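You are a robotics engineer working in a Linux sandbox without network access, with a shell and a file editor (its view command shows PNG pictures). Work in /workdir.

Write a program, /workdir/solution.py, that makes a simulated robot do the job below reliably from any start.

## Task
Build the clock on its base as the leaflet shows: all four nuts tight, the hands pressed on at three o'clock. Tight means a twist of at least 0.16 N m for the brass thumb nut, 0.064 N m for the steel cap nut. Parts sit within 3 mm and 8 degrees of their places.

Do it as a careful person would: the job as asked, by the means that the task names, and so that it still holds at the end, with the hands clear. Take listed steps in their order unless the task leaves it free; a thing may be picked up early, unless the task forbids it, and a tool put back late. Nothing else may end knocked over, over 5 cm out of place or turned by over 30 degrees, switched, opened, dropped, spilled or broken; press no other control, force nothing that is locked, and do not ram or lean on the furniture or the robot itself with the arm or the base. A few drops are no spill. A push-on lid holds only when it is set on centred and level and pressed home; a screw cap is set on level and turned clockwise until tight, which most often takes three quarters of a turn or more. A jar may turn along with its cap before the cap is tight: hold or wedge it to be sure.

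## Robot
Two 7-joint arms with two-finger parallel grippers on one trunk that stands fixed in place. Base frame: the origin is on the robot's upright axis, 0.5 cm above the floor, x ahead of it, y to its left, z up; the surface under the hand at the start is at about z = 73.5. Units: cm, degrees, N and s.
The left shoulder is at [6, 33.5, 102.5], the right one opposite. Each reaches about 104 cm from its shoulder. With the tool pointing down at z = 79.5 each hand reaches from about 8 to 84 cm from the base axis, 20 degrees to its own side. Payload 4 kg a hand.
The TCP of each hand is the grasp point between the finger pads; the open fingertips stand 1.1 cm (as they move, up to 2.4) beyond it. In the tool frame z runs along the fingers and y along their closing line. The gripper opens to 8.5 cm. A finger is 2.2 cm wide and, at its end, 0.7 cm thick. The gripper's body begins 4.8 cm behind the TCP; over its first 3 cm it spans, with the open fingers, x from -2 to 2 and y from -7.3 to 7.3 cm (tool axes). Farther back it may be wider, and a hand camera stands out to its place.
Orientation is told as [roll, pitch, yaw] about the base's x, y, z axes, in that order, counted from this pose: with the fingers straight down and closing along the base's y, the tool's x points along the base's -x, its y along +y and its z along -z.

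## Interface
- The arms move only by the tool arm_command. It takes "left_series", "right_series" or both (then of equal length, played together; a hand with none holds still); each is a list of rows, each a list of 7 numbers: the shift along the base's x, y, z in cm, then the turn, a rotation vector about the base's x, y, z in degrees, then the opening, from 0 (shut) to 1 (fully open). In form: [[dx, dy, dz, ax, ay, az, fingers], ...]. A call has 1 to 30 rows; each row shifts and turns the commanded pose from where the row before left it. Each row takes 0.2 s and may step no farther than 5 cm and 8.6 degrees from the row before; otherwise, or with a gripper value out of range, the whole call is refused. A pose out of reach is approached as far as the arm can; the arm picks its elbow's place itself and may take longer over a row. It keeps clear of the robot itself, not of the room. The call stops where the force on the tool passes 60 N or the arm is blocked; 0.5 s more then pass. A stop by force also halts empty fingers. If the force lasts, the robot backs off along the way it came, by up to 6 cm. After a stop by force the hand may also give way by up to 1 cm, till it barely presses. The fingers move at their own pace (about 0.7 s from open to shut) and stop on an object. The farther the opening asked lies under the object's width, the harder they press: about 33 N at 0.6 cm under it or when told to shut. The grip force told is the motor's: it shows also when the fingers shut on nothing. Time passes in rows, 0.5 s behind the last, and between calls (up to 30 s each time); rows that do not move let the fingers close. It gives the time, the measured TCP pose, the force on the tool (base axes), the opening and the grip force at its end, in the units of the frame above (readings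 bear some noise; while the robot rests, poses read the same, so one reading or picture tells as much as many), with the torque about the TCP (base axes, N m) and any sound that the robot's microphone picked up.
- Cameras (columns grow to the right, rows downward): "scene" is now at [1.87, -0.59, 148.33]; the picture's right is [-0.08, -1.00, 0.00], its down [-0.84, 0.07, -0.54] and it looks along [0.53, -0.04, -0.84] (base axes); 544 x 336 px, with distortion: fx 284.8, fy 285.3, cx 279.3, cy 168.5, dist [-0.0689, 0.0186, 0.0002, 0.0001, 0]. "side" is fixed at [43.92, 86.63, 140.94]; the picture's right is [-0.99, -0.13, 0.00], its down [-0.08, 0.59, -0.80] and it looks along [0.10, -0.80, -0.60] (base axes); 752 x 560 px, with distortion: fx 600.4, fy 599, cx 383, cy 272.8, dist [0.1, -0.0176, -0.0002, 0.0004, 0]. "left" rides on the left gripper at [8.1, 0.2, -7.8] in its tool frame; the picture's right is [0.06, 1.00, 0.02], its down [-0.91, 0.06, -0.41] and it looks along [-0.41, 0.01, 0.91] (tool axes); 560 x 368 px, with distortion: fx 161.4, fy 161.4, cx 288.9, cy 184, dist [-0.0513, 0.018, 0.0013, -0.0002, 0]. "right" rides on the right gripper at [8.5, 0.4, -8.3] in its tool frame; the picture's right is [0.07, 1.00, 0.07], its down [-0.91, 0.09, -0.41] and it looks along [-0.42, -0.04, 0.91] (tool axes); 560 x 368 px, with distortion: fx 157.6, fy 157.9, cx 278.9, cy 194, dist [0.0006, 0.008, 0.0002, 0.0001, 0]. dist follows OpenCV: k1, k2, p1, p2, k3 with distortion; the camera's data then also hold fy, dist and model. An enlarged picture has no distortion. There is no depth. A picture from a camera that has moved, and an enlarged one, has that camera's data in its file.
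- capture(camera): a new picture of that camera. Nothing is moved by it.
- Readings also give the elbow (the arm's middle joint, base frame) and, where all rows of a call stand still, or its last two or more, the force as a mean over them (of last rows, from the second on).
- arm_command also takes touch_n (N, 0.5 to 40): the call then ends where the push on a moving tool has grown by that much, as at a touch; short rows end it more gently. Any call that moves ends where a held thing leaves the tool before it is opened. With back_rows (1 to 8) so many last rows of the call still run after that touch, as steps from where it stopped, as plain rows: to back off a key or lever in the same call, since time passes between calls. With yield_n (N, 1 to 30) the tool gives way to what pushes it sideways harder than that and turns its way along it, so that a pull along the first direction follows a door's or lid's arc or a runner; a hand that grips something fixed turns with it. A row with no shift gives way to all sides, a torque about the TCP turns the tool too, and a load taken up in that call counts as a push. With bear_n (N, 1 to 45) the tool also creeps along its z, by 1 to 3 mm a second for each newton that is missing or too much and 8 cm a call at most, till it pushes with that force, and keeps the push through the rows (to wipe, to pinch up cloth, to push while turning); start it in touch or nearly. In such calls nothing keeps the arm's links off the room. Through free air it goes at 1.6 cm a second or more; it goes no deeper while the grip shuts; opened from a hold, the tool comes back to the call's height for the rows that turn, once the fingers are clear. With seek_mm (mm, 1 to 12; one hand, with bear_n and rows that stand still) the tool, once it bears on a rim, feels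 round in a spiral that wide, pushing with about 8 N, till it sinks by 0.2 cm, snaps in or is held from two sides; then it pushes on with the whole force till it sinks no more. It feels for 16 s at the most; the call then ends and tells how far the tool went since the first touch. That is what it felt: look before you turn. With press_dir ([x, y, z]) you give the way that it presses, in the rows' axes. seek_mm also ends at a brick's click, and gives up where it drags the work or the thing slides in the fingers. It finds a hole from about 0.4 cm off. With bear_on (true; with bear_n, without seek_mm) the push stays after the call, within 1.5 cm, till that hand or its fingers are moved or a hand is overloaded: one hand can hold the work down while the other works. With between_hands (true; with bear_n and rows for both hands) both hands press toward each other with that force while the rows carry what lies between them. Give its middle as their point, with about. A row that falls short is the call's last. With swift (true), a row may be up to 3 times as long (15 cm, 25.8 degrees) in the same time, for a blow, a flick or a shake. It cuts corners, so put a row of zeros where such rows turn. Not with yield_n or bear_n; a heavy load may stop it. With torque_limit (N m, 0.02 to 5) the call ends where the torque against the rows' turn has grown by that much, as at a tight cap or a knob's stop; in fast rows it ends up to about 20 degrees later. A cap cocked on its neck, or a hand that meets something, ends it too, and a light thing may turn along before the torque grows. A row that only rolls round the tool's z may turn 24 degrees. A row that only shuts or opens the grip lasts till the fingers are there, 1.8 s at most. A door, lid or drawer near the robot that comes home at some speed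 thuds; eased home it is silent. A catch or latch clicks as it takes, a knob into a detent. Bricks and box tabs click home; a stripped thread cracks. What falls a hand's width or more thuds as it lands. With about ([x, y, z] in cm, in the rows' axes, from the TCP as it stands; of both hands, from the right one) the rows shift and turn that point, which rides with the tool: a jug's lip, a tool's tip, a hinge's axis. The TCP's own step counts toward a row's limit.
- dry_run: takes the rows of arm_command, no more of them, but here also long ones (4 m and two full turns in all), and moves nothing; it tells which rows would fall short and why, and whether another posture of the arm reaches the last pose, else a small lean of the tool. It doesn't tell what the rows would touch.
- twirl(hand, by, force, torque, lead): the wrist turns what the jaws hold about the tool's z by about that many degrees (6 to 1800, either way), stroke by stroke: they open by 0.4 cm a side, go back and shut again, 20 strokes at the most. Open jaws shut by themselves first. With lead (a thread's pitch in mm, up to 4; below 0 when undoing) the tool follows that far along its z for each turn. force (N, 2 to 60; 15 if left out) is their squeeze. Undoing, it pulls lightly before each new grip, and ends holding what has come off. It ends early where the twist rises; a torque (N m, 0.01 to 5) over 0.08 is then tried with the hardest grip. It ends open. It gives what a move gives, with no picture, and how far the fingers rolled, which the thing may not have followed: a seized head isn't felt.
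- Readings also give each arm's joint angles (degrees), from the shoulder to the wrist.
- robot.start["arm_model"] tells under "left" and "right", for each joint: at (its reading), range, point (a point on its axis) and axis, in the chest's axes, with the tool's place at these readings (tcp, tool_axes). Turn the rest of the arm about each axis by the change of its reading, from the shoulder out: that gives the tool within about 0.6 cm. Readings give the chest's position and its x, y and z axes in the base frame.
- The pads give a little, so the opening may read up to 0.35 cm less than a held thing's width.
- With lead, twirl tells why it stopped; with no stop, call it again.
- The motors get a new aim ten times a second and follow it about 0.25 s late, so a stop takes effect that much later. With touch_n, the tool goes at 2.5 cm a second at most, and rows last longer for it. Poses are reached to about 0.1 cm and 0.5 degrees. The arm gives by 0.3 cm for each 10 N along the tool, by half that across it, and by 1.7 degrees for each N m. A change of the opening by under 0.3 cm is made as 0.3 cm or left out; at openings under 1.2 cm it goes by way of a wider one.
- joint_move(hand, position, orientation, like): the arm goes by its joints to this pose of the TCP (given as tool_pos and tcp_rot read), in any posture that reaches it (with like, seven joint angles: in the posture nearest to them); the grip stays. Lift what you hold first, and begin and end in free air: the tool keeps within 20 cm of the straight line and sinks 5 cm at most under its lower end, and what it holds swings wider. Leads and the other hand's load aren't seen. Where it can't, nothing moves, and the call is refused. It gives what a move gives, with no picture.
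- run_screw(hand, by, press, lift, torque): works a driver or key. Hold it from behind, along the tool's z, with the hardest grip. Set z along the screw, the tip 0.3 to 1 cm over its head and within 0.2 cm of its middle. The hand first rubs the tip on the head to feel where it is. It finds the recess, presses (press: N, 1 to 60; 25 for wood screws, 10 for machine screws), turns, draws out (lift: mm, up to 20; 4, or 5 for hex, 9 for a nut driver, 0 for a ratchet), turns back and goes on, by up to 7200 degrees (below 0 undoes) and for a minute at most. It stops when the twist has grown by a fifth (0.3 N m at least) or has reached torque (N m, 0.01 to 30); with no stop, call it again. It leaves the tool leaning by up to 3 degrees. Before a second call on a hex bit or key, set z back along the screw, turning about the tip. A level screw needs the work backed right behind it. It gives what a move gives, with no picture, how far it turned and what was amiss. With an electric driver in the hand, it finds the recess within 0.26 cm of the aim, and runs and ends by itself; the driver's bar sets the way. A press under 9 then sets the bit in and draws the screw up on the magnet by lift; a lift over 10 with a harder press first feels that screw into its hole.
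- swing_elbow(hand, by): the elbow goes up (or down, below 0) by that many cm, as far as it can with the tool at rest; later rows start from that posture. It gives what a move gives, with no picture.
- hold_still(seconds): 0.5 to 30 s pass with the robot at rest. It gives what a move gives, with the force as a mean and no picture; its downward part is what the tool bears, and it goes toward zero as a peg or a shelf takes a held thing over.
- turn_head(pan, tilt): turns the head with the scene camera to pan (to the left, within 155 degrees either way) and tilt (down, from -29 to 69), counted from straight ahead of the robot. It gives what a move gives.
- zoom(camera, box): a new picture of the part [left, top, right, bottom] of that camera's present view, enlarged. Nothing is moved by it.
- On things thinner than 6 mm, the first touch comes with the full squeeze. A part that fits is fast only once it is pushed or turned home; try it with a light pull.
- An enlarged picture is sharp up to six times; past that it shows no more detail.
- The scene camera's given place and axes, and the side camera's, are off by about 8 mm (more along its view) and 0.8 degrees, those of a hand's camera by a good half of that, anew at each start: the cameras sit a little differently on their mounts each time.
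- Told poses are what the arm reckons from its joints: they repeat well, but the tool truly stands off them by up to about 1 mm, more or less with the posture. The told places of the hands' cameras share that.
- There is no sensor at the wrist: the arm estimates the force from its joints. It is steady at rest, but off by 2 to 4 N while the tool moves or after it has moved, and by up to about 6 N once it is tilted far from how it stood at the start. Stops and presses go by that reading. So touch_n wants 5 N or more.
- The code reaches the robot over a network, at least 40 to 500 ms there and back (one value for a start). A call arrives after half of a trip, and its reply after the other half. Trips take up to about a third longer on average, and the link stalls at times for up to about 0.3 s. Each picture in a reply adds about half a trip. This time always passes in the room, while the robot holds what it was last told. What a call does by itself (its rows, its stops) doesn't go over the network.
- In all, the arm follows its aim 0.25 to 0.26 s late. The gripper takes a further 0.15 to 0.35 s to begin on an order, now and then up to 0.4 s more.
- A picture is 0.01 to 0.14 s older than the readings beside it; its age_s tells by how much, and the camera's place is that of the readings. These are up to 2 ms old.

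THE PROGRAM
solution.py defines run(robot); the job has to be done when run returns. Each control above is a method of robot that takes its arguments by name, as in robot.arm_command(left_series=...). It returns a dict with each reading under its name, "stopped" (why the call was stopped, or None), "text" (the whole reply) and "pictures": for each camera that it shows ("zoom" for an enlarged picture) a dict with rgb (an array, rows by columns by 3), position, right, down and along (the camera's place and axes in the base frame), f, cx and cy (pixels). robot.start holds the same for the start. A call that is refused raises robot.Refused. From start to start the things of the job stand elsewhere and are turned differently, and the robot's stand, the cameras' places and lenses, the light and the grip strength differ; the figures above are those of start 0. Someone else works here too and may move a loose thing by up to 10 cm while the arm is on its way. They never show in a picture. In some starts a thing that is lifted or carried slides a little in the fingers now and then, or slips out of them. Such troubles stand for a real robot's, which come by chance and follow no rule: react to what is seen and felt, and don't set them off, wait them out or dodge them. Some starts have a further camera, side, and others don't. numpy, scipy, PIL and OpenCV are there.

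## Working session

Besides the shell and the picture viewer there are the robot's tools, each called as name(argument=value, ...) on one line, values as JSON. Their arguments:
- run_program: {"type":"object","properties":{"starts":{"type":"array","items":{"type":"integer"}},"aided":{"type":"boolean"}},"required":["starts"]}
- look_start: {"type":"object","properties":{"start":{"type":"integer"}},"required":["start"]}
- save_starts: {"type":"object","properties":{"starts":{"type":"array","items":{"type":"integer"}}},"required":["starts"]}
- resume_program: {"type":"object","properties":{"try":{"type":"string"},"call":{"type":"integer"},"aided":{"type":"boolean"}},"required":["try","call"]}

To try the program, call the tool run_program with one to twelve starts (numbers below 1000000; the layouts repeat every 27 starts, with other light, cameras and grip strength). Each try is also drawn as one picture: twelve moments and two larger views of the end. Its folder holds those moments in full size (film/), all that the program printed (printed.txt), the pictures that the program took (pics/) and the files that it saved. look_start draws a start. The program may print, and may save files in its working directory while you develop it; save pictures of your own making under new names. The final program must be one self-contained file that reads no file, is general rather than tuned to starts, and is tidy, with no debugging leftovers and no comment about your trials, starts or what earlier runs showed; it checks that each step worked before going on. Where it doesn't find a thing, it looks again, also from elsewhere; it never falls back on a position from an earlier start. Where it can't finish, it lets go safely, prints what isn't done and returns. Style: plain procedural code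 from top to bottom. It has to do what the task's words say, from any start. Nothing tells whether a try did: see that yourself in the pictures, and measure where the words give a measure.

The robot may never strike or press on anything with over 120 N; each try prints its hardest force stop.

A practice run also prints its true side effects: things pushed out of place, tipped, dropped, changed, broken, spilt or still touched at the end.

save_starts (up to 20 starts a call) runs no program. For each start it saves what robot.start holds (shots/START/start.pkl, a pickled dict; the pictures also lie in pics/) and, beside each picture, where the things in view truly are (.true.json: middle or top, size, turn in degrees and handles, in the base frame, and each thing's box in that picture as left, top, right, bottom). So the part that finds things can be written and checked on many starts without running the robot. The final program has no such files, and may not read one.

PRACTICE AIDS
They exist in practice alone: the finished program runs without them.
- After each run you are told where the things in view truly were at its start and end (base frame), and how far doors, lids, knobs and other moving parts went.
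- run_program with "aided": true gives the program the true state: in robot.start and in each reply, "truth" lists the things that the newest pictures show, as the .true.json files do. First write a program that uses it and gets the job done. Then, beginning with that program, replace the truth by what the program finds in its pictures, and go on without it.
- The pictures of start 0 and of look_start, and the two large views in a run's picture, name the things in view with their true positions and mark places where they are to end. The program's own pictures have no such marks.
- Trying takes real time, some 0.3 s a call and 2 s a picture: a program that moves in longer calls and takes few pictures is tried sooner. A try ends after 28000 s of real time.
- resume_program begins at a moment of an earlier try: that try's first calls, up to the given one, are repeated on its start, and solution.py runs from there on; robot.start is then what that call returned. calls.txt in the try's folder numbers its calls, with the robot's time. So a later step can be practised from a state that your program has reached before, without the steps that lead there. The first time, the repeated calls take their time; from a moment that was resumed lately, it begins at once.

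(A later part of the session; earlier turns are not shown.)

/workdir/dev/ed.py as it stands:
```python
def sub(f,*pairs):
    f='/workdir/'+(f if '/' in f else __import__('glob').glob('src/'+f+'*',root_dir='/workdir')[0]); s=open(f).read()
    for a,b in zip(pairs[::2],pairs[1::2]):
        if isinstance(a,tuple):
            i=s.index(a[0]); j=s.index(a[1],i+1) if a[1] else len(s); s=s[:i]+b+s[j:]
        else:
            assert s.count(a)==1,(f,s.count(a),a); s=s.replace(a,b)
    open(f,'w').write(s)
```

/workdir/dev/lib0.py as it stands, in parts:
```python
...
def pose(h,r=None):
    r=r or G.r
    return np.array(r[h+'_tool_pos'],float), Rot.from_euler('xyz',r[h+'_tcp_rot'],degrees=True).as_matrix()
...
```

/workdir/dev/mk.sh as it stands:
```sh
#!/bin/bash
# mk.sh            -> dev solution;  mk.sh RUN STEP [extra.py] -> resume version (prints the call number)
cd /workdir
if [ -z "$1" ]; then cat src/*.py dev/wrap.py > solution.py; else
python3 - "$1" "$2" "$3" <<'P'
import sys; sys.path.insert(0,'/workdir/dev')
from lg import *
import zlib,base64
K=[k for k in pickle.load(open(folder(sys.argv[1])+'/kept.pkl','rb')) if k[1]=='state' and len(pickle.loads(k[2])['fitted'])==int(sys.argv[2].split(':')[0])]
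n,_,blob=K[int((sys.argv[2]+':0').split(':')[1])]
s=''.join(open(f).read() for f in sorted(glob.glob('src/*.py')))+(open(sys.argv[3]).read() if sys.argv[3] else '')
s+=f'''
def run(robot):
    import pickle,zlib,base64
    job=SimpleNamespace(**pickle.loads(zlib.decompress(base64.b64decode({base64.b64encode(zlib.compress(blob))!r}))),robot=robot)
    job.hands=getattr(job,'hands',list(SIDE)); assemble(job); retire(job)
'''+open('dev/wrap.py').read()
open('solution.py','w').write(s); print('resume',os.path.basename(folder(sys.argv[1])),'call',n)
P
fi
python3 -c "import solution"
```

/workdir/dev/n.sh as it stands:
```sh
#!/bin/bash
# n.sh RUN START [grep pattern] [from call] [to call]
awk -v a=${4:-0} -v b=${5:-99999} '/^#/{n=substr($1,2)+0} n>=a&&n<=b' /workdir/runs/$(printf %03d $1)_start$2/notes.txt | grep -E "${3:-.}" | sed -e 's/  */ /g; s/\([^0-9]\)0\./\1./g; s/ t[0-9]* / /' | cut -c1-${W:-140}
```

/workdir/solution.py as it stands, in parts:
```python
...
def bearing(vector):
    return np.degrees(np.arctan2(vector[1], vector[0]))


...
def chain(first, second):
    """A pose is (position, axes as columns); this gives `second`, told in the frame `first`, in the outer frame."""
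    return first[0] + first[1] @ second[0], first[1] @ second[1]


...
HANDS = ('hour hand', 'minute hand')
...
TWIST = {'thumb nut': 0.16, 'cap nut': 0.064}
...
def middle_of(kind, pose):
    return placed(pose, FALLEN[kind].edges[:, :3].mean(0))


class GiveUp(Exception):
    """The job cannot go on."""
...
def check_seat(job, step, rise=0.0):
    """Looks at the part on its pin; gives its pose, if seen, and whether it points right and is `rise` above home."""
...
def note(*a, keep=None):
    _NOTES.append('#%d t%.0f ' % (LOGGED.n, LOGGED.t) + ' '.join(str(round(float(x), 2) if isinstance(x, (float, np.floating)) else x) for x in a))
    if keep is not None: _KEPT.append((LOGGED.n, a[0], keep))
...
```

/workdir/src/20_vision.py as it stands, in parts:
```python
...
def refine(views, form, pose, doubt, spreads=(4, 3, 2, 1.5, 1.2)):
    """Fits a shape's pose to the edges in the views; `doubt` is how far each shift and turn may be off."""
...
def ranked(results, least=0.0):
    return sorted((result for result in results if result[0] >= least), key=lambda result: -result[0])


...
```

```bash
cd /workdir; for s in 216 217 222 224 227; do echo "--- $s"; n=$(dev/n.sh 31 $s DROP | tail -1 | cut -d' ' -f1 | tr -d '#'); W=130 dev/n.sh 31 $s "DROP|examine|==|take|inspect|gate" $n | head -14; done
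```

```text
--- 216
#536 DROP escape wheel [-4.18 -5.37 . ]
#567 examine escape wheel .1 lean 131.7 gap -2.36 [ 81.98 -60.47 74.45] off [ 33.88 -56.97 -1.35] tilt 135
#573 examine escape wheel .1 lean 130.8 gap -1.15 [ 82.32 -59. 75.66] off [ 34.22 -55.5 -.14] tilt 135
#579 examine escape wheel .14 lean 135.03 gap -.81 [ 90.49 -48.17 76.04] off [ 42.39 -44.67 .24] tilt 135
#585 examine escape wheel .13 lean 130.02 gap -.43 [ 90.67 -47.15 76.37] off [ 42.57 -43.65 .57] tilt 135
#591 examine escape wheel .13 lean 135.1 gap -.83 [ 93.31 -51.61 76.02] off [ 45.21 -48.11 .22] tilt 135
#605 examine escape wheel .17 lean 100.92 gap -.85 [38.76 -3.77 75.76] off [-9.34 -.27 -.04] tilt 135
#611 examine escape wheel .14 lean 131.97 gap -.43 [35.2 -2.18 76.36] off [-12.9 1.32 .56] tilt 135
#619 examine escape wheel .36 lean 168.72 gap -1.24 [ 44.57 -23.4 75.94] off [ -3.53 -19.9 .14] tilt 135
#625 examine escape wheel .13 lean 40.91 gap -.79 [ 37.25 -20.84 74.29] off [-10.85 -17.34 -1.51] tilt 135
#631 examine escape wheel .28 lean 135.59 gap 2.37 [48.44 -4.34 79.23] off [ .34 -.84 3.43] tilt 135
#668 examine escape wheel .19 lean 132.09 gap .03 [79.91 8.13 76.82] off [31.81 11.63 1.02] tilt 135
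#676 examine escape wheel .08 lean 42.45 gap -.92 [ 88.89 -53.63 74.23] off [ 40.79 -50.13 -1.57] tilt 135
#683 examine escape wheel .2 lean 128.02 gap .55 [79.43 17.78 77.36] off [31.33 21.28 1.56] tilt 135
--- 217
#618 DROP anchor [-.44 .54 . ]
#658 examine anchor .2 lean 85.31 gap -.06 [59.1 10.53 74.53] off [-7.03 7.56 -1.07] -23.6 tilt 90
#664 examine anchor .18 lean 91.13 gap .48 [59. 12.27 75.22] off [-7.13 9.3 -.38] 42.1 tilt 90
#670 examine anchor .14 lean 87.08 gap 1.25 [122.18 -22.02 75.89] off [ 56.05 -24.99 .29] -84.8 tilt 90
#676 examine anchor .15 lean 14.58 gap 2.22 [63.24 2.55 76.77] off [-2.89 -.42 1.17] -97.6 tilt 90
#682 examine anchor .15 lean 14.86 gap 2.43 [63.22 2.55 76.58] off [-2.91 -.42 .98] -96.3 tilt 90
#697 examine anchor .15 lean 92.5 gap 1.11 [78.57 8.27 75.89] off [12.44 5.3 .29] 81.0 tilt 90
#703 examine anchor .17 lean 98.62 gap -.92 [79.47 6.46 74. ] off [13.34 3.49 -1.6 ] 31.2 tilt 90
#709 examine anchor .15 lean 91.04 gap .1 [76.91 14.12 74.84] off [10.79 11.15 -.76] -12.9 tilt 90
#715 examine anchor .15 lean 93.7 gap -.01 [77.87 11.18 74.8 ] off [11.74 8.21 -.8 ] 81.8 tilt 90
#721 examine anchor .13 lean 92.53 gap 1.52 [74.81 19.83 76.3 ] off [ 8.68 16.86 .7 ] 37.2 tilt 90
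#767 examine anchor .09 lean 177.47 gap -.18 [ 70.9 -20.88 75.4 ] off [ 4.77 -23.85 -.2 ] 75.5 tilt 90
#774 examine anchor .22 lean 117.7 gap -5.29 [110.75 40.92 70.37] off [44.62 37.95 -5.23] -160.1 tilt 90
#780 examine anchor .33 lean 105.95 gap .46 [60.48 11.7 75.55] off [-5.65 8.73 -.05] 20.2 tilt 90
--- 222
#785 DROP thumb nut [-6.85 .93 . ]
#811 examine thumb nut .67 lean .0 gap -.01 [52.57 30. 74.68] off [ .07 .1 -.02] tilt 0
#819 examine thumb nut .23 lean 77.14 gap -1.16 [46.29 10.29 74.6 ] off [-18.21 4.19 -2.4 ] tilt 0
#825 examine thumb nut .28 lean 65.81 gap -.07 [54.74 23.93 75.62] off [ 2.24 -5.97 .92] tilt 0
#833 examine thumb nut .34 lean 107.06 gap 6.59 [61.29 24.4 82.65] off [ 8.79 -5.5 7.95] tilt 0
#839 examine thumb nut .5 lean 69.22 gap 1.85 [57.96 8.88 77.57] off [-6.54 2.78 .57] tilt 0
#839 == thumb nut nine direct left .71 [ 9.99 -. . ] [-7.73 -. ] 2.2 3.6
#845 inspect thumb nut .75 off [.06 .1 .04] tilt 0 lean .0
#848 take thumb nut [.02 .02 . ] 2.24 False
#869 gate 0 -.56 [-1.1, -1.0, .4]
#952 == thumb nut bell RELAY right 5.47 [22.36 10.78 .37] [121.23 58. ] 2.2 3.6
#963 inspect thumb nut .21 off [-6.54 2.79 .64] tilt 0 lean 72.08
#987 examine thumb nut .22 lean 77.95 gap -1.29 [46.51 9.72 74.45] off [-17.99 3.62 -2.55] tilt 0
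#993 examine thumb nut .36 lean 90.87 gap 4.41 [59.73 14.47 80.19] off [-4.77 8.37 3.19] tilt 0
--- 224
#935 DROP hour hand [-.05 -3.4 . ]
#963 examine hour hand .34 lean 104.04 gap 1.12 [59.46 -8.74 75.12] off [-6.74 -3.31 -5.98] 179.3 tilt 25
#970 examine hour hand .16 lean 89.85 gap -1.36 [104.13 59.88 72.48] off [37.92 65.3 -8.62] -139.1 tilt 25
#976 examine hour hand .37 lean 72.79 gap 2.38 [59.42 -6.49 76.25] off [-6.78 -1.07 -4.85] 179.2 tilt 25
#982 examine hour hand .36 lean 72.76 gap .95 [57.53 -.2 74.74] off [-8.67 5.22 -6.36] -1.4 tilt 25
#988 examine hour hand .35 lean 72.07 gap 2.13 [56.65 .56 76.15] off [-9.55 5.99 -4.95] 1.2 tilt 25
#1011 examine hour hand .32 lean 73.01 gap .81 [60.25 -6.87 74.61] off [-5.95 -1.44 -6.49] -3.4 tilt 25
#1017 examine hour hand .36 lean 72.81 gap .95 [57.85 -1.06 74.91] off [-8.35 4.36 -6.19] -.6 tilt 25
#1023 examine hour hand .3 lean 108.8 gap 1.13 [ 61.97 -11.72 75.18] off [-4.23 -6.3 -5.92] 175.1 tilt 25
#1029 examine hour hand .34 lean 70.81 gap 1.38 [57.35 -.03 75.17] off [-8.86 5.4 -5.93] -3.4 tilt 25
#1035 examine hour hand .33 lean 76.99 gap 2.69 [55.79 2.41 76.49] off [-10.41 7.83 -4.61] -1.9 tilt 25
#1057 examine hour hand .27 lean 96.98 gap .77 [58.83 -7.62 74.69] off [-7.37 -2.2 -6.41] -177.8 tilt 25
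#1063 examine hour hand .31 lean 93.76 gap 2.51 [59.48 -8.95 76.39] off [-6.72 -3.53 -4.71] -178.7 tilt 25
#1069 examine hour hand .27 lean 89.32 gap 1.19 [58.56 -6.23 75.01] off [-7.64 -.81 -6.09] -178.3 tilt 25
--- 227
#991 DROP cap nut [-3.73 -1.92 . ]
#1018 examine cap nut .29 lean 95.73 gap -.68 [ 50.28 -11.2 74.02] off [-11.72 .6 -2.08] tilt 0
#1027 examine cap nut .04 lean 92.61 gap 2.36 [ 78.39 -11.23 77. ] off [16.39 .57 .9 ] tilt 0
#1033 examine cap nut .24 lean 102.93 gap .44 [ 55.5 -21.37 75.27] off [-6.5 -9.57 -.83] tilt 0
#1039 examine cap nut .31 lean 96.84 gap .36 [ 70.3 -23.85 75.08] off [ 8.3 -12.05 -1.02] tilt 0
#1045 examine cap nut .27 lean 97.69 gap -.15 [52.97 1.21 74.58] off [-9.03 13.01 -1.52] tilt 0
#1059 examine cap nut .33 lean 173.74 gap 7.88 [59.42 -8.38 83.04] off [-2.58 3.42 6.94] tilt 0
#1065 examine cap nut .32 lean 149.51 gap 5.02 [72.41 -.12 80.25] off [10.41 11.68 4.15] tilt 0
#1071 examine cap nut .28 lean 103.91 gap -3.37 [ 71.46 -14.78 71.46] off [ 9.46 -2.98 -4.64] tilt 0
#1077 examine cap nut .45 lean 65.39 gap 8.83 [ 71.45 -11.84 83.29] off [ 9.45 -.04 7.19] tilt 0
#1083 examine cap nut .38 lean 146.57 gap 5.06 [73.02 -1.41 80.29] off [11.02 10.39 4.19] tilt 0
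#1083 == cap nut centre RELAY left 7.32 [ 34.83 -26.8 -33.87] [-23.81 -. ] 1.8 3.2
#1092 inspect cap nut .23 off [ 9.13 -.13 7.23] tilt 0 lean 60.97
#1114 examine cap nut .04 lean 172.8 gap -.14 [ 77.1 -10.6 75.02] off [15.1 1.2 -1.08] tilt 0
```

```bash
cd /workdir/dev; python3 - <<'E'
from ed import sub
sub('40', "    fitted = any(norm(chain(job.base, seat)[0] - pose[0]) < 1 for name, seat in job.fitted if name == kind)\n",
"""    fitted = any(norm(middle_of(name, chain(job.base, seat)) - middle_of(kind, pose)) < 1.3
                 for name, seat in job.fitted if name in TWIST or name in HANDS and kind in HANDS)
""")
sub('50', "def check_seat(job, step, rise=0.0):", "def check_seat(job, step, rise=0.0, askew=4.5):",
 "abs(bearing(pose[1][:, 0] @ seat[1])) < 4.5:", "abs(bearing(pose[1][:, 0] @ seat[1])) < askew:")
sub('90', """    if 'snap' not in job.heard or not check_seat(job, step)[1]:
        raise GiveUp(f'the {step.kind} is not pressed home')
""", """    signs = 'snap' in job.heard, check_seat(job, step, askew=8)[1]
    if not any(signs):
        raise GiveUp(f'the {step.kind} is not pressed home')
    if not all(signs):
        job.faults.append(f'the {step.kind} may be loose or askew')
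""")
E
cat > final.py <<'E'
# builds the tidy solution.py and checks it
import glob,re,ast,collections
s=''.join(open(f).read() for f in sorted(glob.glob('/workdir/src/*.py')))
s=''.join(l for l in s.splitlines(True) if not l.lstrip().startswith('note(')).rstrip()+'\n'
t=ast.parse(s)
for i,l in enumerate(s.splitlines(),1):
    if len(l)>120 or l!=l.rstrip(): print('line',i,len(l))
uses=collections.Counter(n.id for n in ast.walk(t) if isinstance(n,ast.Name) and isinstance(n.ctx,ast.Load))
for n in t.body:
    names=[n.name] if isinstance(n,(ast.FunctionDef,ast.ClassDef)) else [a.asname or a.name for a in n.names] if isinstance(n,(ast.Import,ast.ImportFrom)) else [x.id for x in ast.walk(n) if isinstance(x,ast.Name) and isinstance(x.ctx,ast.Store)]
    for x in names:
        if not uses[x] and x not in('run','_'): print('unused',x)
    if isinstance(n,ast.FunctionDef):
        ld={x.id for x in ast.walk(n) if isinstance(x,ast.Name) and isinstance(x.ctx,ast.Load)}
        st={x.id for x in ast.walk(n) if isinstance(x,ast.Name) and isinstance(x.ctx,ast.Store)}|{a.arg for a in n.args.args}
        for x in st-ld-{'_'}: print('unused local',n.name,x)
assert 'truth' not in s and 'note(' not in s
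open('/workdir/solution.py','w').write(s); print(len(s.splitlines()),'lines')
E
python3 final.py; cd ..; W=150 dev/n.sh 32 274 . 340 366;  W=150 dev/n.sh 32 276 . 985 1020; W=150 dev/n.sh 32 277 . 310 342
```

```text
unused local survey score
unused local anchor_turn score
1978 lines
#345 locate 13 [.02 .03 .04] [-.03 .04 -.02] off [-.04 .15 -.06] tilt 0
#346 in hand bridge .73 [-.02 .01 . ] lean .2 off [-.05 .11 -.03] .1 tilt 0 2.21
#349 in hand bridge .71 [ .01 -.03 . ] lean .2 off [-.03 .13 -.05] -.4 tilt 0 2.21
#353 settle 4 .03 .02
#354 gate 0 -.54 [-2.4, 1.9, -.5]
#355 ROCK .41
#357 ROCK .41
#359 ROCK .4
#361 ROCK .4
#362 lowered .38 0 [-1.5, -.9, 5.5] 2.21
#986 take cap nut [ .04 -. -.08] 1.78 False
#988 in hand cap nut .75 [ .06 -. . ] lean .1 off [ .05 -.11 .17] tilt 0 1.78
#995 locate 5 [.02 .04 .04] [ .06 -. .04] off [ .08 -.03 .01] tilt 0
#996 in hand cap nut .74 [-.01 .01 . ] lean .14 off [ .05 -.06 .12] tilt 1 1.75
#999 in hand cap nut .76 [-.02 -.02 . ] lean .14 off [ .06 -.05 .07] tilt 0 1.75
#1004 settle 5 .04 .0
#1005 gate 0 -.27 [-1.3, -.9, 4.7]
#1007 in hand cap nut .75 [.05 .02 . ] lean .14 off [ .08 -.06 .2 ] tilt 0 1.75
#1010 settle 3 .04 .0
#1012 >> ['the left tool went since the first touch: [.09, -.04, -.11]', 'stopped in row 3 (left hand): it sank and bears again, or is held from two s
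#1012 gate 1 -.37 [.8, -2.3, .1]
#1014 lowered .69 0 [-.6, -.3, 1.4] 1.75
#1020 seated cap nut 2 .61 [ .03 -.01 .61] .0 true off [-.02 -.03 -.54] tilt 0
#1020 strokes left -.0 [. . 2.74] 107.53 252.0
#316 settle 9 .1 -.0
#318 gate 0 -.18 [-1.4, 1.6, 7.2]
#320 in hand anchor .49 [-.01 .03 -. ] lean .51 off [-.07 -.03 -.12] -.1 tilt 1 1.21
#330 settle 9 .14 -.0
#333 >> ['the left tool went since the first touch: [-.29, .02, -.53]', 'stopped in row 3 (left hand): it sank and bears again, or is held from two si
#333 gate 1 -.71 [-.8, .1, .4]
#334 lowered .24 .7 [-1.6, .3, 2.7] 1.21
#340 seated anchor 2 .71 [ .04 -.01 .04] 2.52 true off [-.03 .03 -.07] -1.5 tilt 1
#340 state 5
#340 == bell bell direct left .08 [-10. -. .] [-3.49 -. ] 4.8 6.2
#342 spot bell .73 off [ .01 .07 -.1 ] tilt 0
```

```bash
cd /workdir/dev; python3 - <<'E'
from ed import sub
sub('40', "for score, pose, view in ranked(hints, 0.28):", "for _, pose, view in ranked(hints, 0.28):", "kind, round(score, 2), pose[0]", "kind, round(_, 2), pose[0]")
sub('70', "    score, pose = refine([view], form", "    _, pose = refine([view], form", "note('ANCHOR', score,", "note('ANCHOR', _,")
E
python3 final.py; cd ..; dev/mk.sh
```

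```text
1978 lines
```

run_program(starts=[278,279,280,281,282,283,284,285,286,287,288,289], aided=true)

```text
start 278: the program ran to its end; ended at 2054 s after 1180 calls; force stops 0; side effects: none; picture: runs/033_start278/film.png
truly, at the start (base frame, cm): clock base middle [66.2, -2.3, 80.6], turned -68.0 degrees; spring barrel middle [47.3, -35.4, 75.3], turned 17.0 degrees; centre wheel middle [51.3, 36.5, 76.3], turned -140.0 degrees; copper third wheel middle [77.3, 40.0, 75.6], turned 69.0 degrees; steel escape wheel middle [67.6, 43.1, 75.5], turned 31.0 degrees; black anchor middle [56.8, -30.6, 75.0], turned 42.0 degrees; brass bridge middle [46.5, -0.9, 75.7], turned 98.0 degrees; clock bell middle [55.3, 20.2, 75.3], turned 167.0 degrees; small hour wheel middle [45.3, 26.1, 75.1], turned -178.0 degrees; dial ring middle [85.4, -25.9, 75.0], turned 11.0 degrees; brass thumb nut middle [52.0, -21.6, 74.8], turned -70.0 degrees; brass thumb nut middle [62.4, -22.9, 74.8], turned -78.0 degrees; brass thumb nut middle [60.6, 36.8, 74.8], turned 84.0 degrees; short hour hand middle [53.6, -47.1, 74.7], turned 98.0 degrees; long minute hand middle [70.0, -48.5, 74.7], turned 47.0 degrees; steel cap nut middle [78.3, 11.7, 75.0], turned 101.0 degrees
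truly, at the end (base frame, cm): clock base middle [66.2, -2.3, 80.6], turned -68.0 degrees; spring barrel middle [64.6, 1.8, 77.6], turned 77.0 degrees; centre wheel middle [66.2, -2.3, 78.7], turned 140.0 degrees; copper third wheel middle [67.6, -5.7, 80.0], turned -7.0 degrees; steel escape wheel middle [68.8, -8.7, 80.5], turned -16.0 degrees; black anchor middle [69.7, -11.1, 80.9], turned -64.0 degrees; brass bridge middle [66.3, -2.4, 82.1], turned 112.0 degrees; clock bell middle [66.9, 9.2, 79.8], turned -135.0 degrees; small hour wheel middle [66.2, -2.3, 83.2], turned 143.0 degrees; dial ring middle [66.2, -2.3, 82.9], turned -68.0 degrees; brass thumb nut middle [67.0, 9.3, 81.4], turned -10.0 degrees; brass thumb nut middle [70.6, -13.3, 82.9], turned -82.0 degrees; brass thumb nut middle [61.8, 8.6, 82.9], turned 39.0 degrees; short hour hand middle [67.0, -4.3, 84.5], turned -68.0 degrees; long minute hand middle [69.3, -1.2, 85.4], turned -70.0 degrees; steel cap nut middle [66.2, -2.3, 86.6], turned 67.0 degrees
The clock is built.

start 279: the program ran to its end; ended at 1821 s after 1085 calls; force stops 0; side effects: none; picture: runs/033_start279/film.png
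truly, at the start (base frame, cm): clock base middle [67.3, 21.3, 80.7], turned -69.0 degrees; spring barrel middle [52.3, 51.8, 75.4], turned 55.0 degrees; centre wheel middle [61.4, 58.0, 77.4], turned -172.0 degrees; copper third wheel middle [76.4, 40.6, 75.7], turned 81.0 degrees; steel escape wheel middle [76.4, 59.2, 75.6], turned 107.0 degrees; black anchor middle [59.5, 1.5, 75.2], turned 75.0 degrees; brass bridge middle [53.0, 16.4, 75.9], turned 97.0 degrees; clock bell middle [48.9, 71.1, 75.5], turned 149.0 degrees; small hour wheel middle [56.6, -8.3, 75.2], turned -157.0 degrees; dial ring middle [72.0, -8.5, 75.2], turned -52.0 degrees; brass thumb nut middle [45.1, 26.3, 75.0], turned -102.0 degrees; brass thumb nut middle [46.8, 31.9, 75.0], turned -18.0 degrees; brass thumb nut middle [53.5, -21.1, 75.0], turned 138.0 degrees; short hour hand middle [54.2, -30.2, 74.9], turned -161.0 degrees; long minute hand middle [74.5, -19.9, 74.9], turned -63.0 degrees; steel cap nut middle [59.1, 5.1, 75.1], turned 115.0 degrees
truly, at the end (base frame, cm): clock base middle [67.3, 21.3, 80.7], turned -69.0 degrees; spring barrel middle [65.7, 25.5, 77.8], turned 16.0 degrees; centre wheel middle [67.3, 21.3, 78.8], turned 123.0 degrees; copper third wheel middle [68.6, 17.9, 80.1], turned 143.0 degrees; steel escape wheel middle [69.8, 14.9, 80.6], turned 49.0 degrees; black anchor middle [70.7, 12.6, 81.1], turned -65.0 degrees; brass bridge middle [67.3, 21.4, 82.3], turned 112.0 degrees; clock bell middle [68.2, 32.9, 80.0], turned 99.0 degrees; small hour wheel middle [67.3, 21.4, 83.3], turned -153.0 degrees; dial ring middle [67.3, 21.3, 83.0], turned -69.0 degrees; brass thumb nut middle [63.0, 32.3, 83.1], turned -89.0 degrees; brass thumb nut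 middle [71.6, 10.3, 83.1], turned -54.0 degrees; brass thumb nut middle [68.1, 32.9, 81.6], turned -164.0 degrees; short hour hand middle [68.1, 19.4, 84.6], turned -68.0 degrees; long minute hand middle [70.3, 22.5, 85.5], turned -69.0 degrees; steel cap nut middle [67.3, 21.3, 86.7], turned -174.0 degrees
The clock is built.

start 280: the program ran to its end; ended at 1824 s after 1068 calls; force stops 0; side effects: none; picture: runs/033_start280/film.png
truly, at the start (base frame, cm): clock base middle [70.6, -6.0, 79.4], turned -83.0 degrees; spring barrel middle [69.3, 46.3, 74.1], turned -135.0 degrees; centre wheel middle [87.9, 24.9, 75.1], turned -53.0 degrees; copper third wheel middle [76.0, 17.7, 75.4], turned 113.0 degrees; steel escape wheel middle [66.5, 38.9, 74.3], turned 144.0 degrees; black anchor middle [53.6, -40.3, 73.9], turned -33.0 degrees; brass bridge middle [48.8, -5.5, 74.6], turned -84.0 degrees; clock bell middle [62.0, 21.5, 74.2], turned 50.0 degrees; small hour wheel middle [54.8, 34.2, 73.9], turned 130.0 degrees; dial ring middle [67.9, -35.1, 73.9], turned -69.0 degrees; brass thumb nut middle [46.7, -20.5, 73.7], turned -171.0 degrees; brass thumb nut middle [54.5, -29.7, 73.7], turned -84.0 degrees; brass thumb nut middle [44.3, -34.6, 73.7], turned -82.0 degrees; short hour hand middle [44.2, -51.6, 73.6], turned -170.0 degrees; long minute hand middle [65.6, -48.3, 73.6], turned 68.0 degrees; steel cap nut middle [52.4, 10.3, 73.8], turned -159.0 degrees
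truly, at the end (base frame, cm): clock base middle [70.6, -6.0, 79.4], turned -83.0 degrees; spring barrel middle [70.0, -1.6, 76.5], turned -179.0 degrees; centre wheel middle [70.6, -6.0, 77.5], turned -95.0 degrees; copper third wheel middle [71.0, -9.6, 78.8], turned 133.0 degrees; steel escape wheel middle [71.3, -12.8, 79.3], turned 130.0 degrees; black anchor middle [71.6, -15.3, 79.8], turned -79.0 degrees; brass bridge middle [70.5, -6.0, 81.0], turned -83.0 degrees; clock bell middle [74.4, 5.0, 78.7], turned 37.0 degrees; small hour wheel middle [70.5, -6.0, 82.0], turned 150.0 degrees; dial ring middle [70.6, -6.0, 81.7], turned -83.0 degrees; brass thumb nut middle [71.9, -17.7, 81.8], turned 168.0 degrees; brass thumb nut middle [69.2, 5.8, 81.8], turned -130.0 degrees; brass thumb nut middle [74.3, 5.0, 80.3], turned -44.0 degrees; short hour hand middle [70.8, -8.1, 83.3], turned -84.0 degrees; long minute hand middle [73.8, -5.7, 84.2], turned -85.0 degrees; steel cap nut middle [70.6, -6.0, 85.4], turned 170.0 degrees
The clock is built.

start 281: the program ran to its end; ended at 2173 s after 1124 calls; force stops 0; side effects: none; picture: runs/033_start281/film.png
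truly, at the start (base frame, cm): clock base middle [65.7, -9.9, 79.5], turned -103.0 degrees; spring barrel middle [75.0, 37.8, 74.2], turned 164.0 degrees; centre wheel middle [56.5, 31.7, 75.2], turned 134.0 degrees; copper third wheel middle [65.9, 16.9, 75.5], turned 133.0 degrees; steel escape wheel middle [49.4, 18.2, 74.4], turned -82.0 degrees; black anchor middle [92.0, 20.0, 74.0], turned 117.0 degrees; brass bridge middle [51.5, -6.8, 74.7], turned 65.0 degrees; clock bell middle [54.9, 16.1, 74.3], turned -74.0 degrees; small hour wheel middle [44.0, -8.1, 74.0], turned -128.0 degrees; dial ring middle [62.9, -33.8, 74.0], turned 7.0 degrees; brass thumb nut middle [51.1, -32.8, 73.8], turned 149.0 degrees; brass thumb nut middle [46.8, -29.9, 73.8], turned 49.0 degrees; brass thumb nut middle [41.5, -40.0, 73.8], turned 75.0 degrees; short hour hand middle [60.4, -48.8, 73.7], turned -101.0 degrees; long minute hand middle [51.8, -45.5, 73.7], turned -90.0 degrees; steel cap nut middle [51.8, -27.2, 73.9], turned -178.0 degrees
truly, at the end (base frame, cm): clock base middle [65.7, -9.9, 79.5], turned -103.0 degrees; spring barrel middle [66.7, -5.6, 76.6], turned 111.0 degrees; centre wheel middle [65.7, -9.9, 77.6], turned 133.0 degrees; copper third wheel middle [64.9, -13.5, 78.9], turned 139.0 degrees; steel escape wheel middle [64.2, -16.6, 79.4], turned -93.0 degrees; black anchor middle [63.6, -19.1, 79.9], turned -102.0 degrees; brass bridge middle [65.7, -10.0, 81.1], turned 77.0 degrees; clock bell middle [73.0, -0.7, 78.8], turned -117.0 degrees; small hour wheel middle [65.7, -9.9, 82.1], turned -53.0 degrees; dial ring middle [65.7, -9.9, 81.8], turned -103.0 degrees; brass thumb nut middle [63.1, -21.4, 81.9], turned 150.0 degrees;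 brass thumb nut middle [68.4, 1.6, 81.9], turned 69.0 degrees; brass thumb nut middle [72.9, -0.8, 80.4], turned 8.0 degrees; short hour hand middle [65.3, -12.0, 83.4], turned -102.0 degrees; long minute hand middle [68.9, -10.6, 84.3], turned -102.0 degrees; steel cap nut middle [65.7, -9.9, 85.5], turned -137.0 degrees
The clock is built.

start 282: the program ran to its end; ended at 2038 s after 1212 calls; force stops 0; side effects: none; picture: runs/033_start282/film.png
truly, at the start (base frame, cm): clock base middle [67.0, 9.3, 81.0], turned -79.0 degrees; spring barrel middle [46.9, 36.5, 75.7], turned -1.0 degrees; centre wheel middle [57.6, 32.7, 76.7], turned -133.0 degrees; copper third wheel middle [72.4, 31.9, 76.0], turned -111.0 degrees; steel escape wheel middle [62.9, 43.8, 76.9], turned -133.0 degrees; black anchor middle [44.3, 46.6, 75.5], turned -118.0 degrees; brass bridge middle [52.0, 11.7, 76.2], turned 109.0 degrees; clock bell middle [48.3, 1.2, 75.8], turned -167.0 degrees; small hour wheel middle [52.9, 45.5, 75.5], turned -178.0 degrees; dial ring middle [72.9, -13.8, 75.5], turned -58.0 degrees; brass thumb nut middle [82.8, 45.6, 75.3], turned -81.0 degrees; brass thumb nut middle [58.2, -13.3, 75.3], turned -68.0 degrees; brass thumb nut middle [55.9, -23.3, 75.3], turned -7.0 degrees; short hour hand middle [65.7, -31.3, 75.2], turned -124.0 degrees; long minute hand middle [86.6, -31.3, 75.2], turned 115.0 degrees; steel cap nut middle [55.0, -15.0, 75.4], turned -56.0 degrees
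truly, at the end (base frame, cm): clock base middle [67.0, 9.4, 81.0], turned -79.0 degrees; spring barrel middle [66.1, 13.7, 78.1], turned -43.0 degrees; centre wheel middle [67.0, 9.3, 79.1], turned 180.0 degrees; copper third wheel middle [67.7, 5.7, 80.4], turned -169.0 degrees; steel escape wheel middle [68.3, 2.6, 80.9], turned 164.0 degrees; black anchor middle [68.8, 0.1, 81.3], turned -75.0 degrees; brass bridge middle [67.0, 9.3, 82.6], turned 101.0 degrees; clock bell middle [69.8, 20.6, 80.3], turned -65.0 degrees; small hour wheel middle [67.0, 9.3, 83.6], turned 123.0 degrees; dial ring middle [67.0, 9.4, 83.3], turned -79.0 degrees; brass thumb nut middle [64.7, 20.9, 83.4], turned -166.0 degrees; brass thumb nut middle [69.8, 20.6, 81.9], turned -32.0 degrees; brass thumb nut middle [69.3, -2.2, 83.4], turned 79.0 degrees; short hour hand middle [67.4, 7.3, 84.9], turned -78.0 degrees; long minute hand middle [70.1, 9.9, 85.8], turned -80.0 degrees; steel cap nut middle [67.0, 9.4, 87.0], turned -28.0 degrees
The clock is built.

start 283: the program ran to its end; ended at 2014 s after 1087 calls; force stops 0; side effects: none; picture: runs/033_start283/film.png
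truly, at the start (base frame, cm): clock base middle [68.9, 3.5, 79.5], turned -98.0 degrees; spring barrel middle [63.1, 24.9, 74.2], turned 15.0 degrees; centre wheel middle [54.6, 36.9, 75.2], turned -12.0 degrees; copper third wheel middle [73.9, 37.9, 75.5], turned -121.0 degrees; steel escape wheel middle [54.2, 27.4, 74.4], turned 64.0 degrees; black anchor middle [50.6, -10.7, 74.0], turned 164.0 degrees; brass bridge middle [50.3, 8.6, 74.7], turned 82.0 degrees; clock bell middle [53.8, -20.6, 74.3], turned 140.0 degrees; small hour wheel middle [62.5, 45.2, 74.0], turned 22.0 degrees; dial ring middle [73.1, -25.7, 74.0], turned -172.0 degrees; brass thumb nut middle [71.2, 47.5, 73.8], turned -105.0 degrees; brass thumb nut middle [47.1, -17.7, 73.8], turned 145.0 degrees; brass thumb nut middle [59.9, -30.4, 73.8], turned 49.0 degrees; short hour hand middle [72.8, -40.1, 73.7], turned -10.0 degrees; long minute hand middle [43.9, -35.9, 73.7], turned -33.0 degrees; steel cap nut middle [86.2, 35.6, 73.9], turned -169.0 degrees
truly, at the end (base frame, cm): clock base middle [68.9, 3.5, 79.5], turned -98.0 degrees; spring barrel middle [69.5, 7.9, 76.6], turned -23.0 degrees; centre wheel middle [68.9, 3.5, 77.6], turned 3.0 degrees; copper third wheel middle [68.4, -0.1, 78.9], turned -78.0 degrees; steel escape wheel middle [67.9, -3.4, 79.4], turned 66.0 degrees; black anchor middle [67.6, -5.8, 79.8], turned -94.0 degrees; brass bridge middle [69.0, 3.5, 81.1], turned 82.0 degrees; clock bell middle [75.2, 13.3, 78.8], turned 172.0 degrees; small hour wheel middle [68.9, 3.5, 82.1], turned 8.0 degrees; dial ring middle [68.9, 3.5, 81.8], turned -98.0 degrees; brass thumb nut middle [70.5, 15.2, 81.9], turned -121.0 degrees; brass thumb nut middle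 [67.3, -8.2, 81.9], turned 126.0 degrees; brass thumb nut middle [75.3, 13.2, 80.4], turned 137.0 degrees; short hour hand middle [68.6, 1.4, 83.4], turned -97.0 degrees; steel cap nut middle [68.9, 3.5, 85.5], turned 153.0 degrees; green day pot middle [37.9, -87.0, 75.0], turned -100.0 degrees
The clock is built.

start 284: the program ran to its end; ended at 1709 s after 1078 calls; force stops 0; side effects: none; picture: runs/033_start284/film.png
truly, at the start (base frame, cm): clock base middle [67.5, 26.1, 79.8], turned -63.0 degrees; spring barrel middle [43.4, 64.2, 74.5], turned -79.0 degrees; centre wheel middle [56.6, 55.1, 75.5], turned 58.0 degrees; copper third wheel middle [55.1, 43.0, 74.8], turned -175.0 degrees; steel escape wheel middle [75.1, 51.1, 74.7], turned 150.0 degrees; black anchor middle [59.5, 72.7, 74.3], turned 145.0 degrees; brass bridge middle [51.1, 22.0, 75.0], turned -77.0 degrees; clock bell middle [56.8, -6.5, 74.6], turned -25.0 degrees; small hour wheel middle [66.6, 5.8, 74.3], turned -171.0 degrees; dial ring middle [87.7, -0.7, 74.3], turned 89.0 degrees; brass thumb nut middle [55.1, 2.3, 74.1], turned 122.0 degrees; brass thumb nut middle [45.3, 40.6, 74.1], turned 173.0 degrees; brass thumb nut middle [60.8, -2.6, 74.1], turned -112.0 degrees; short hour hand middle [65.4, -21.2, 74.0], turned -16.0 degrees; long minute hand middle [70.6, -3.8, 74.0], turned -119.0 degrees; steel cap nut middle [55.5, 67.4, 74.2], turned -123.0 degrees
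truly, at the end (base frame, cm): clock base middle [67.5, 26.1, 79.8], turned -63.0 degrees; spring barrel middle [65.5, 30.1, 76.9], turned -132.0 degrees; centre wheel middle [67.5, 26.2, 77.9], turned -1.0 degrees; copper third wheel middle [69.1, 22.8, 79.2], turned 129.0 degrees; steel escape wheel middle [70.6, 20.0, 79.7], turned 106.0 degrees; black anchor middle [71.7, 17.7, 80.1], turned -59.0 degrees; brass bridge middle [67.4, 26.2, 81.4], turned -63.0 degrees; clock bell middle [67.2, 37.7, 79.1], turned -18.0 degrees; small hour wheel middle [67.5, 26.1, 82.4], turned -149.0 degrees; dial ring middle [67.5, 26.1, 82.1], turned -63.0 degrees; brass thumb nut middle [67.2, 37.8, 80.7], turned 179.0 degrees; brass thumb nut middle [62.2, 36.7, 82.2], turned 151.0 degrees; brass thumb nut middle [72.8, 15.6, 82.2], turned -107.0 degrees; short hour hand middle [68.5, 24.2, 83.7], turned -63.0 degrees; long minute hand middle [70.4, 27.6, 84.6], turned -63.0 degrees; steel cap nut middle [67.5, 26.1, 85.8], turned -159.0 degrees
The clock is built.

start 285: the program ran to its end; ended at 2044 s after 1129 calls; force stops 0; side effects: none; picture: runs/033_start285/film.png
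truly, at the start (base frame, cm): clock base middle [51.9, -0.4, 80.3], turned -176.0 degrees; spring barrel middle [37.6, 16.0, 75.0], turned -108.0 degrees; centre wheel middle [56.9, 20.4, 77.0], turned 49.0 degrees; copper third wheel middle [43.8, 33.0, 75.3], turned 76.0 degrees; steel escape wheel middle [34.2, 40.1, 75.2], turned 161.0 degrees; black anchor middle [28.9, 17.0, 74.8], turned 48.0 degrees; brass bridge middle [33.0, -6.9, 75.5], turned 98.0 degrees; clock bell middle [48.3, 44.4, 75.1], turned 21.0 degrees; small hour wheel middle [51.3, -19.7, 74.8], turned 0.0 degrees; dial ring middle [73.3, -38.3, 74.8], turned 96.0 degrees; brass thumb nut middle [46.1, -26.0, 74.6], turned -64.0 degrees; brass thumb nut middle [50.1, -35.9, 74.6], turned 98.0 degrees; brass thumb nut middle [35.2, 33.0, 74.6], turned 148.0 degrees; short hour hand middle [50.0, -49.2, 74.5], turned 136.0 degrees; long minute hand middle [60.3, -50.7, 74.5], turned 116.0 degrees; steel cap nut middle [38.0, -32.1, 74.7], turned -111.0 degrees
truly, at the end (base frame, cm): clock base middle [51.8, -0.4, 80.3], turned -176.0 degrees; spring barrel middle [56.3, -0.1, 77.4], turned -123.0 degrees; centre wheel middle [51.8, -0.4, 78.4], turned 39.0 degrees; copper third wheel middle [48.2, -0.7, 79.7], turned 52.0 degrees; steel escape wheel middle [44.9, -0.9, 80.2], turned 118.0 degrees; black anchor middle [42.4, -1.1, 80.7], turned -172.0 degrees; brass bridge middle [51.8, -0.4, 81.9], turned -176.0 degrees; clock bell middle [62.7, -4.7, 79.6], turned -64.0 degrees; small hour wheel middle [51.9, -0.4, 82.9], turned 13.0 degrees; dial ring middle [51.8, -0.4, 82.6], turned -176.0 degrees; brass thumb nut middle [40.1, -1.3, 82.7], turned -31.0 degrees; brass thumb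 nut middle [63.6, 0.4, 82.7], turned 127.0 degrees; brass thumb nut middle [62.7, -4.7, 81.2], turned 78.0 degrees; short hour hand middle [49.7, -0.6, 84.2], turned -175.0 degrees; long minute hand middle [52.1, -3.6, 85.1], turned -175.0 degrees; steel cap nut middle [51.8, -0.4, 86.3], turned -67.0 degrees
The clock is built.

start 286: the program ran to its end; ended at 2169 s after 1217 calls; force stops 0; side effects: none; picture: runs/033_start286/film.png
truly, at the start (base frame, cm): clock base middle [74.1, -11.7, 80.2], turned -94.0 degrees; spring barrel middle [58.2, 30.3, 74.9], turned -165.0 degrees; centre wheel middle [69.4, 14.2, 75.9], turned -158.0 degrees; copper third wheel middle [59.3, 13.3, 75.2], turned 23.0 degrees; steel escape wheel middle [82.1, 31.8, 75.1], turned 3.0 degrees; black anchor middle [52.7, -15.6, 74.7], turned -178.0 degrees; brass bridge middle [60.5, -4.7, 75.4], turned -101.0 degrees; clock bell middle [68.1, 29.0, 75.0], turned -179.0 degrees; small hour wheel middle [53.0, 17.1, 74.7], turned -130.0 degrees; dial ring middle [71.1, -40.1, 74.7], turned -88.0 degrees; brass thumb nut middle [68.1, 42.3, 74.5], turned 45.0 degrees; brass thumb nut middle [48.1, -25.0, 74.5], turned -89.0 degrees; brass thumb nut middle [57.7, -31.9, 74.5], turned -128.0 degrees; short hour hand middle [67.1, -56.6, 74.4], turned 38.0 degrees; long minute hand middle [49.0, -52.4, 74.4], turned 80.0 degrees; steel cap nut middle [46.9, -33.3, 74.6], turned -57.0 degrees
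truly, at the end (base frame, cm): clock base middle [74.1, -11.7, 80.2], turned -94.0 degrees; spring barrel middle [74.4, -7.2, 77.3], turned 52.0 degrees; centre wheel middle [74.1, -11.6, 78.3], turned 155.0 degrees; copper third wheel middle [73.8, -15.3, 79.6], turned 27.0 degrees; steel escape wheel middle [73.6, -18.6, 80.1], turned 17.0 degrees; black anchor middle [73.4, -21.1, 80.5], turned -90.0 degrees; brass bridge middle [74.1, -11.7, 81.8], turned -94.0 degrees; clock bell middle [79.8, -1.5, 79.5], turned -163.0 degrees; small hour wheel middle [74.1, -11.6, 82.8], turned -159.0 degrees; dial ring middle [74.1, -11.7, 82.5], turned -94.0 degrees; brass thumb nut middle [74.9, 0.1, 82.6], turned -11.0 degrees; brass thumb nut middle [73.2, -23.4, 82.6], turned -107.0 degrees; brass thumb nut middle [79.8, -1.5, 81.1], turned -71.0 degrees; short hour hand middle [73.9, -13.8, 84.1], turned -94.0 degrees; long minute hand middle [77.3, -11.9, 85.0], turned -95.0 degrees; steel cap nut middle [74.1, -11.7, 86.2], turned -60.0 degrees
The clock is built.

start 287: the program ran to its end; ended at 2244 s after 1131 calls; force stops 0; side effects: none; picture: runs/033_start287/film.png
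truly, at the start (base frame, cm): clock base middle [67.1, 3.1, 79.3], turned -84.0 degrees; spring barrel middle [51.3, 16.8, 74.0], turned -41.0 degrees; centre wheel middle [65.1, 49.7, 75.0], turned -125.0 degrees; copper third wheel middle [80.1, 32.7, 74.3], turned -3.0 degrees; steel escape wheel middle [81.0, 22.8, 74.2], turned 0.0 degrees; black anchor middle [55.9, -24.3, 73.8], turned 179.0 degrees; brass bridge middle [52.8, -4.5, 74.5], turned -88.0 degrees; clock bell middle [58.5, 29.6, 74.1], turned -49.0 degrees; small hour wheel middle [63.3, -24.1, 73.8], turned 6.0 degrees; dial ring middle [76.2, -21.5, 73.8], turned 98.0 degrees; brass thumb nut middle [48.6, -26.8, 73.6], turned 176.0 degrees; brass thumb nut middle [64.0, -18.6, 73.6], turned -53.0 degrees; brass thumb nut middle [50.9, 45.3, 73.6], turned -36.0 degrees; short hour hand middle [57.7, -33.1, 73.5], turned -2.0 degrees; long minute hand middle [56.1, -38.4, 73.5], turned 96.0 degrees; steel cap nut middle [55.3, 40.2, 73.7], turned -55.0 degrees
truly, at the end (base frame, cm): clock base middle [67.1, 3.1, 79.3], turned -84.0 degrees; spring barrel middle [66.7, 7.5, 76.4], turned -56.0 degrees; centre wheel middle [67.1, 3.1, 77.4], turned 157.0 degrees; copper third wheel middle [67.5, -0.6, 78.7], turned 56.0 degrees; steel escape wheel middle [67.8, -3.8, 79.2], turned -39.0 degrees; black anchor middle [68.0, -6.3, 79.6], turned -80.0 degrees; brass bridge middle [67.1, 3.2, 80.9], turned -84.0 degrees; clock bell middle [71.0, 14.0, 78.6], turned -72.0 degrees; small hour wheel middle [67.1, 3.1, 81.9], turned 4.0 degrees; dial ring middle [67.1, 3.1, 81.6], turned -84.0 degrees; brass thumb nut middle [68.3, -8.6, 81.7], turned 171.0 degrees; brass thumb nut middle [71.0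, 14.1, 80.2], turned -47.0 degrees; brass thumb nut middle [65.9, 14.8, 81.7], turned -84.0 degrees; short hour hand middle [67.3, 1.0, 83.2], turned -84.0 degrees; long minute hand middle [70.3, 3.5, 84.1], turned -83.0 degrees; steel cap nut middle [67.1, 3.1, 85.3], turned -88.0 degrees
The clock is built.

start 288: the program ran to its end; ended at 558 s after 319 calls; force stops 0; side effects: none; picture: runs/033_start288/film.png
truly, at the start (base frame, cm): clock base middle [72.3, 11.0, 79.6], turned -72.0 degrees; spring barrel middle [67.2, 33.8, 74.3], turned -78.0 degrees; centre wheel middle [58.4, 41.5, 75.3], turned -177.0 degrees; copper third wheel middle [54.1, 29.1, 74.6], turned -155.0 degrees; steel escape wheel middle [75.1, 44.8, 75.5], turned 134.0 degrees; black anchor middle [65.1, -9.2, 74.0], turned 134.0 degrees; brass bridge middle [57.1, 3.7, 74.7], turned 85.0 degrees; clock bell middle [74.2, 54.0, 74.3], turned -70.0 degrees; small hour wheel middle [65.0, -16.4, 74.1], turned -90.0 degrees; dial ring middle [80.4, -16.4, 74.0], turned -35.0 degrees; brass thumb nut middle [65.1, -24.4, 73.8], turned -172.0 degrees; brass thumb nut middle [62.2, 52.3, 73.8], turned 29.0 degrees; brass thumb nut middle [68.7, 42.0, 73.8], turned 66.0 degrees; short hour hand middle [75.1, -41.0, 73.7], turned -154.0 degrees; long minute hand middle [62.2, -32.4, 73.7], turned -41.0 degrees; steel cap nut middle [56.9, -22.9, 74.0], turned 79.0 degrees
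truly, at the end (base frame, cm): clock base middle [73.1, 9.7, 79.6], turned -70.0 degrees; spring barrel middle [71.6, 13.9, 76.6], turned -97.0 degrees; centre wheel middle [73.1, 9.7, 77.7], turned 166.0 degrees; copper third wheel middle [74.3, 6.3, 79.0], turned -145.0 degrees; steel escape wheel middle [75.4, 3.2, 79.5], turned 63.0 degrees; black anchor middle [76.2, 1.8, 79.7], turned -30.0 degrees; brass bridge middle [57.1, 3.7, 74.7], turned 85.0 degrees; clock bell middle [74.2, 54.0, 74.3], turned -70.0 degrees; small hour wheel middle [65.0, -16.4, 74.1], turned -90.0 degrees; dial ring middle [80.4, -16.4, 74.0], turned -35.0 degrees; brass thumb nut middle [65.1, -24.4, 73.8], turned -172.0 degrees; brass thumb nut middle [62.2, 52.3, 73.8], turned 29.0 degrees; brass thumb nut middle [68.7, 42.0, 73.8], turned 66.0 degrees; short hour hand middle [75.1, -41.0, 73.7], turned -154.0 degrees; long minute hand middle [62.2, -32.4, 73.7], turned -41.0 degrees; steel cap nut middle [56.9, -22.9, 74.0], turned 79.0 degrees
The clock is not finished: row 2 steps farther than a row can; nothing moved; still to be fitted: anchor, bell, bridge, thumb nut, thumb nut, thumb nut, hour wheel, dial, hour hand, minute hand, cap nut.

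start 289: the program ran to its end; ended at 1735 s after 1072 calls; force stops 0; side effects: none; picture: runs/033_start289/film.png
truly, at the start (base frame, cm): clock base middle [68.9, 10.7, 81.2], turned -87.0 degrees; spring barrel middle [63.4, 64.8, 75.9], turned 94.0 degrees; centre wheel middle [75.7, 49.4, 77.9], turned -99.0 degrees; copper third wheel middle [67.6, 35.5, 76.2], turned 180.0 degrees; steel escape wheel middle [66.7, 49.8, 76.1], turned 179.0 degrees; black anchor middle [59.6, 53.4, 75.7], turned -77.0 degrees; brass bridge middle [52.5, 10.1, 76.4], turned -74.0 degrees; clock bell middle [85.4, 27.0, 76.0], turned -74.0 degrees; small hour wheel middle [68.8, -22.5, 75.7], turned -13.0 degrees; dial ring middle [86.3, -14.3, 75.7], turned -16.0 degrees; brass thumb nut middle [81.7, 48.7, 75.5], turned 129.0 degrees; brass thumb nut middle [56.4, -20.5, 75.5], turned 121.0 degrees; brass thumb nut middle [56.3, -13.3, 75.5], turned 44.0 degrees; short hour hand middle [70.7, -37.5, 75.4], turned -135.0 degrees; long minute hand middle [69.5, -28.8, 75.4], turned 70.0 degrees; steel cap nut middle [66.5, -6.3, 75.6], turned 9.0 degrees
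truly, at the end (base frame, cm): clock base middle [68.9, 10.7, 81.2], turned -87.0 degrees; spring barrel middle [68.7, 15.2, 78.3], turned 27.0 degrees; centre wheel middle [69.0, 10.7, 79.3], turned -139.0 degrees; copper third wheel middle [69.1, 7.1, 80.6], turned 112.0 degrees; steel escape wheel middle [69.3, 3.8, 81.1], turned 103.0 degrees; black anchor middle [69.4, 1.3, 81.6], turned -87.0 degrees; brass bridge middle [69.0, 10.6, 82.8], turned -87.0 degrees; clock bell middle [73.5, 21.4, 80.5], turned -82.0 degrees; small hour wheel middle [68.9, 10.7, 83.8], turned 71.0 degrees; dial ring middle [68.9, 10.7, 83.5], turned -87.0 degrees; brass thumb nut middle [73.4, 21.4, 82.1], turned 105.0 degrees; brass thumb nut middle [68.4, 22.5, 83.6], turned 130.0 degrees; brass thumb nut middle [69.5, -1.1, 83.6], turned 48.0 degrees; short hour hand middle [69.1, 8.6, 85.1], turned -86.0 degrees; long minute hand middle [72.2, 10.8, 86.0], turned -88.0 degrees; steel cap nut middle [68.9, 10.7, 87.2], turned -18.0 degrees
The clock is built.
```

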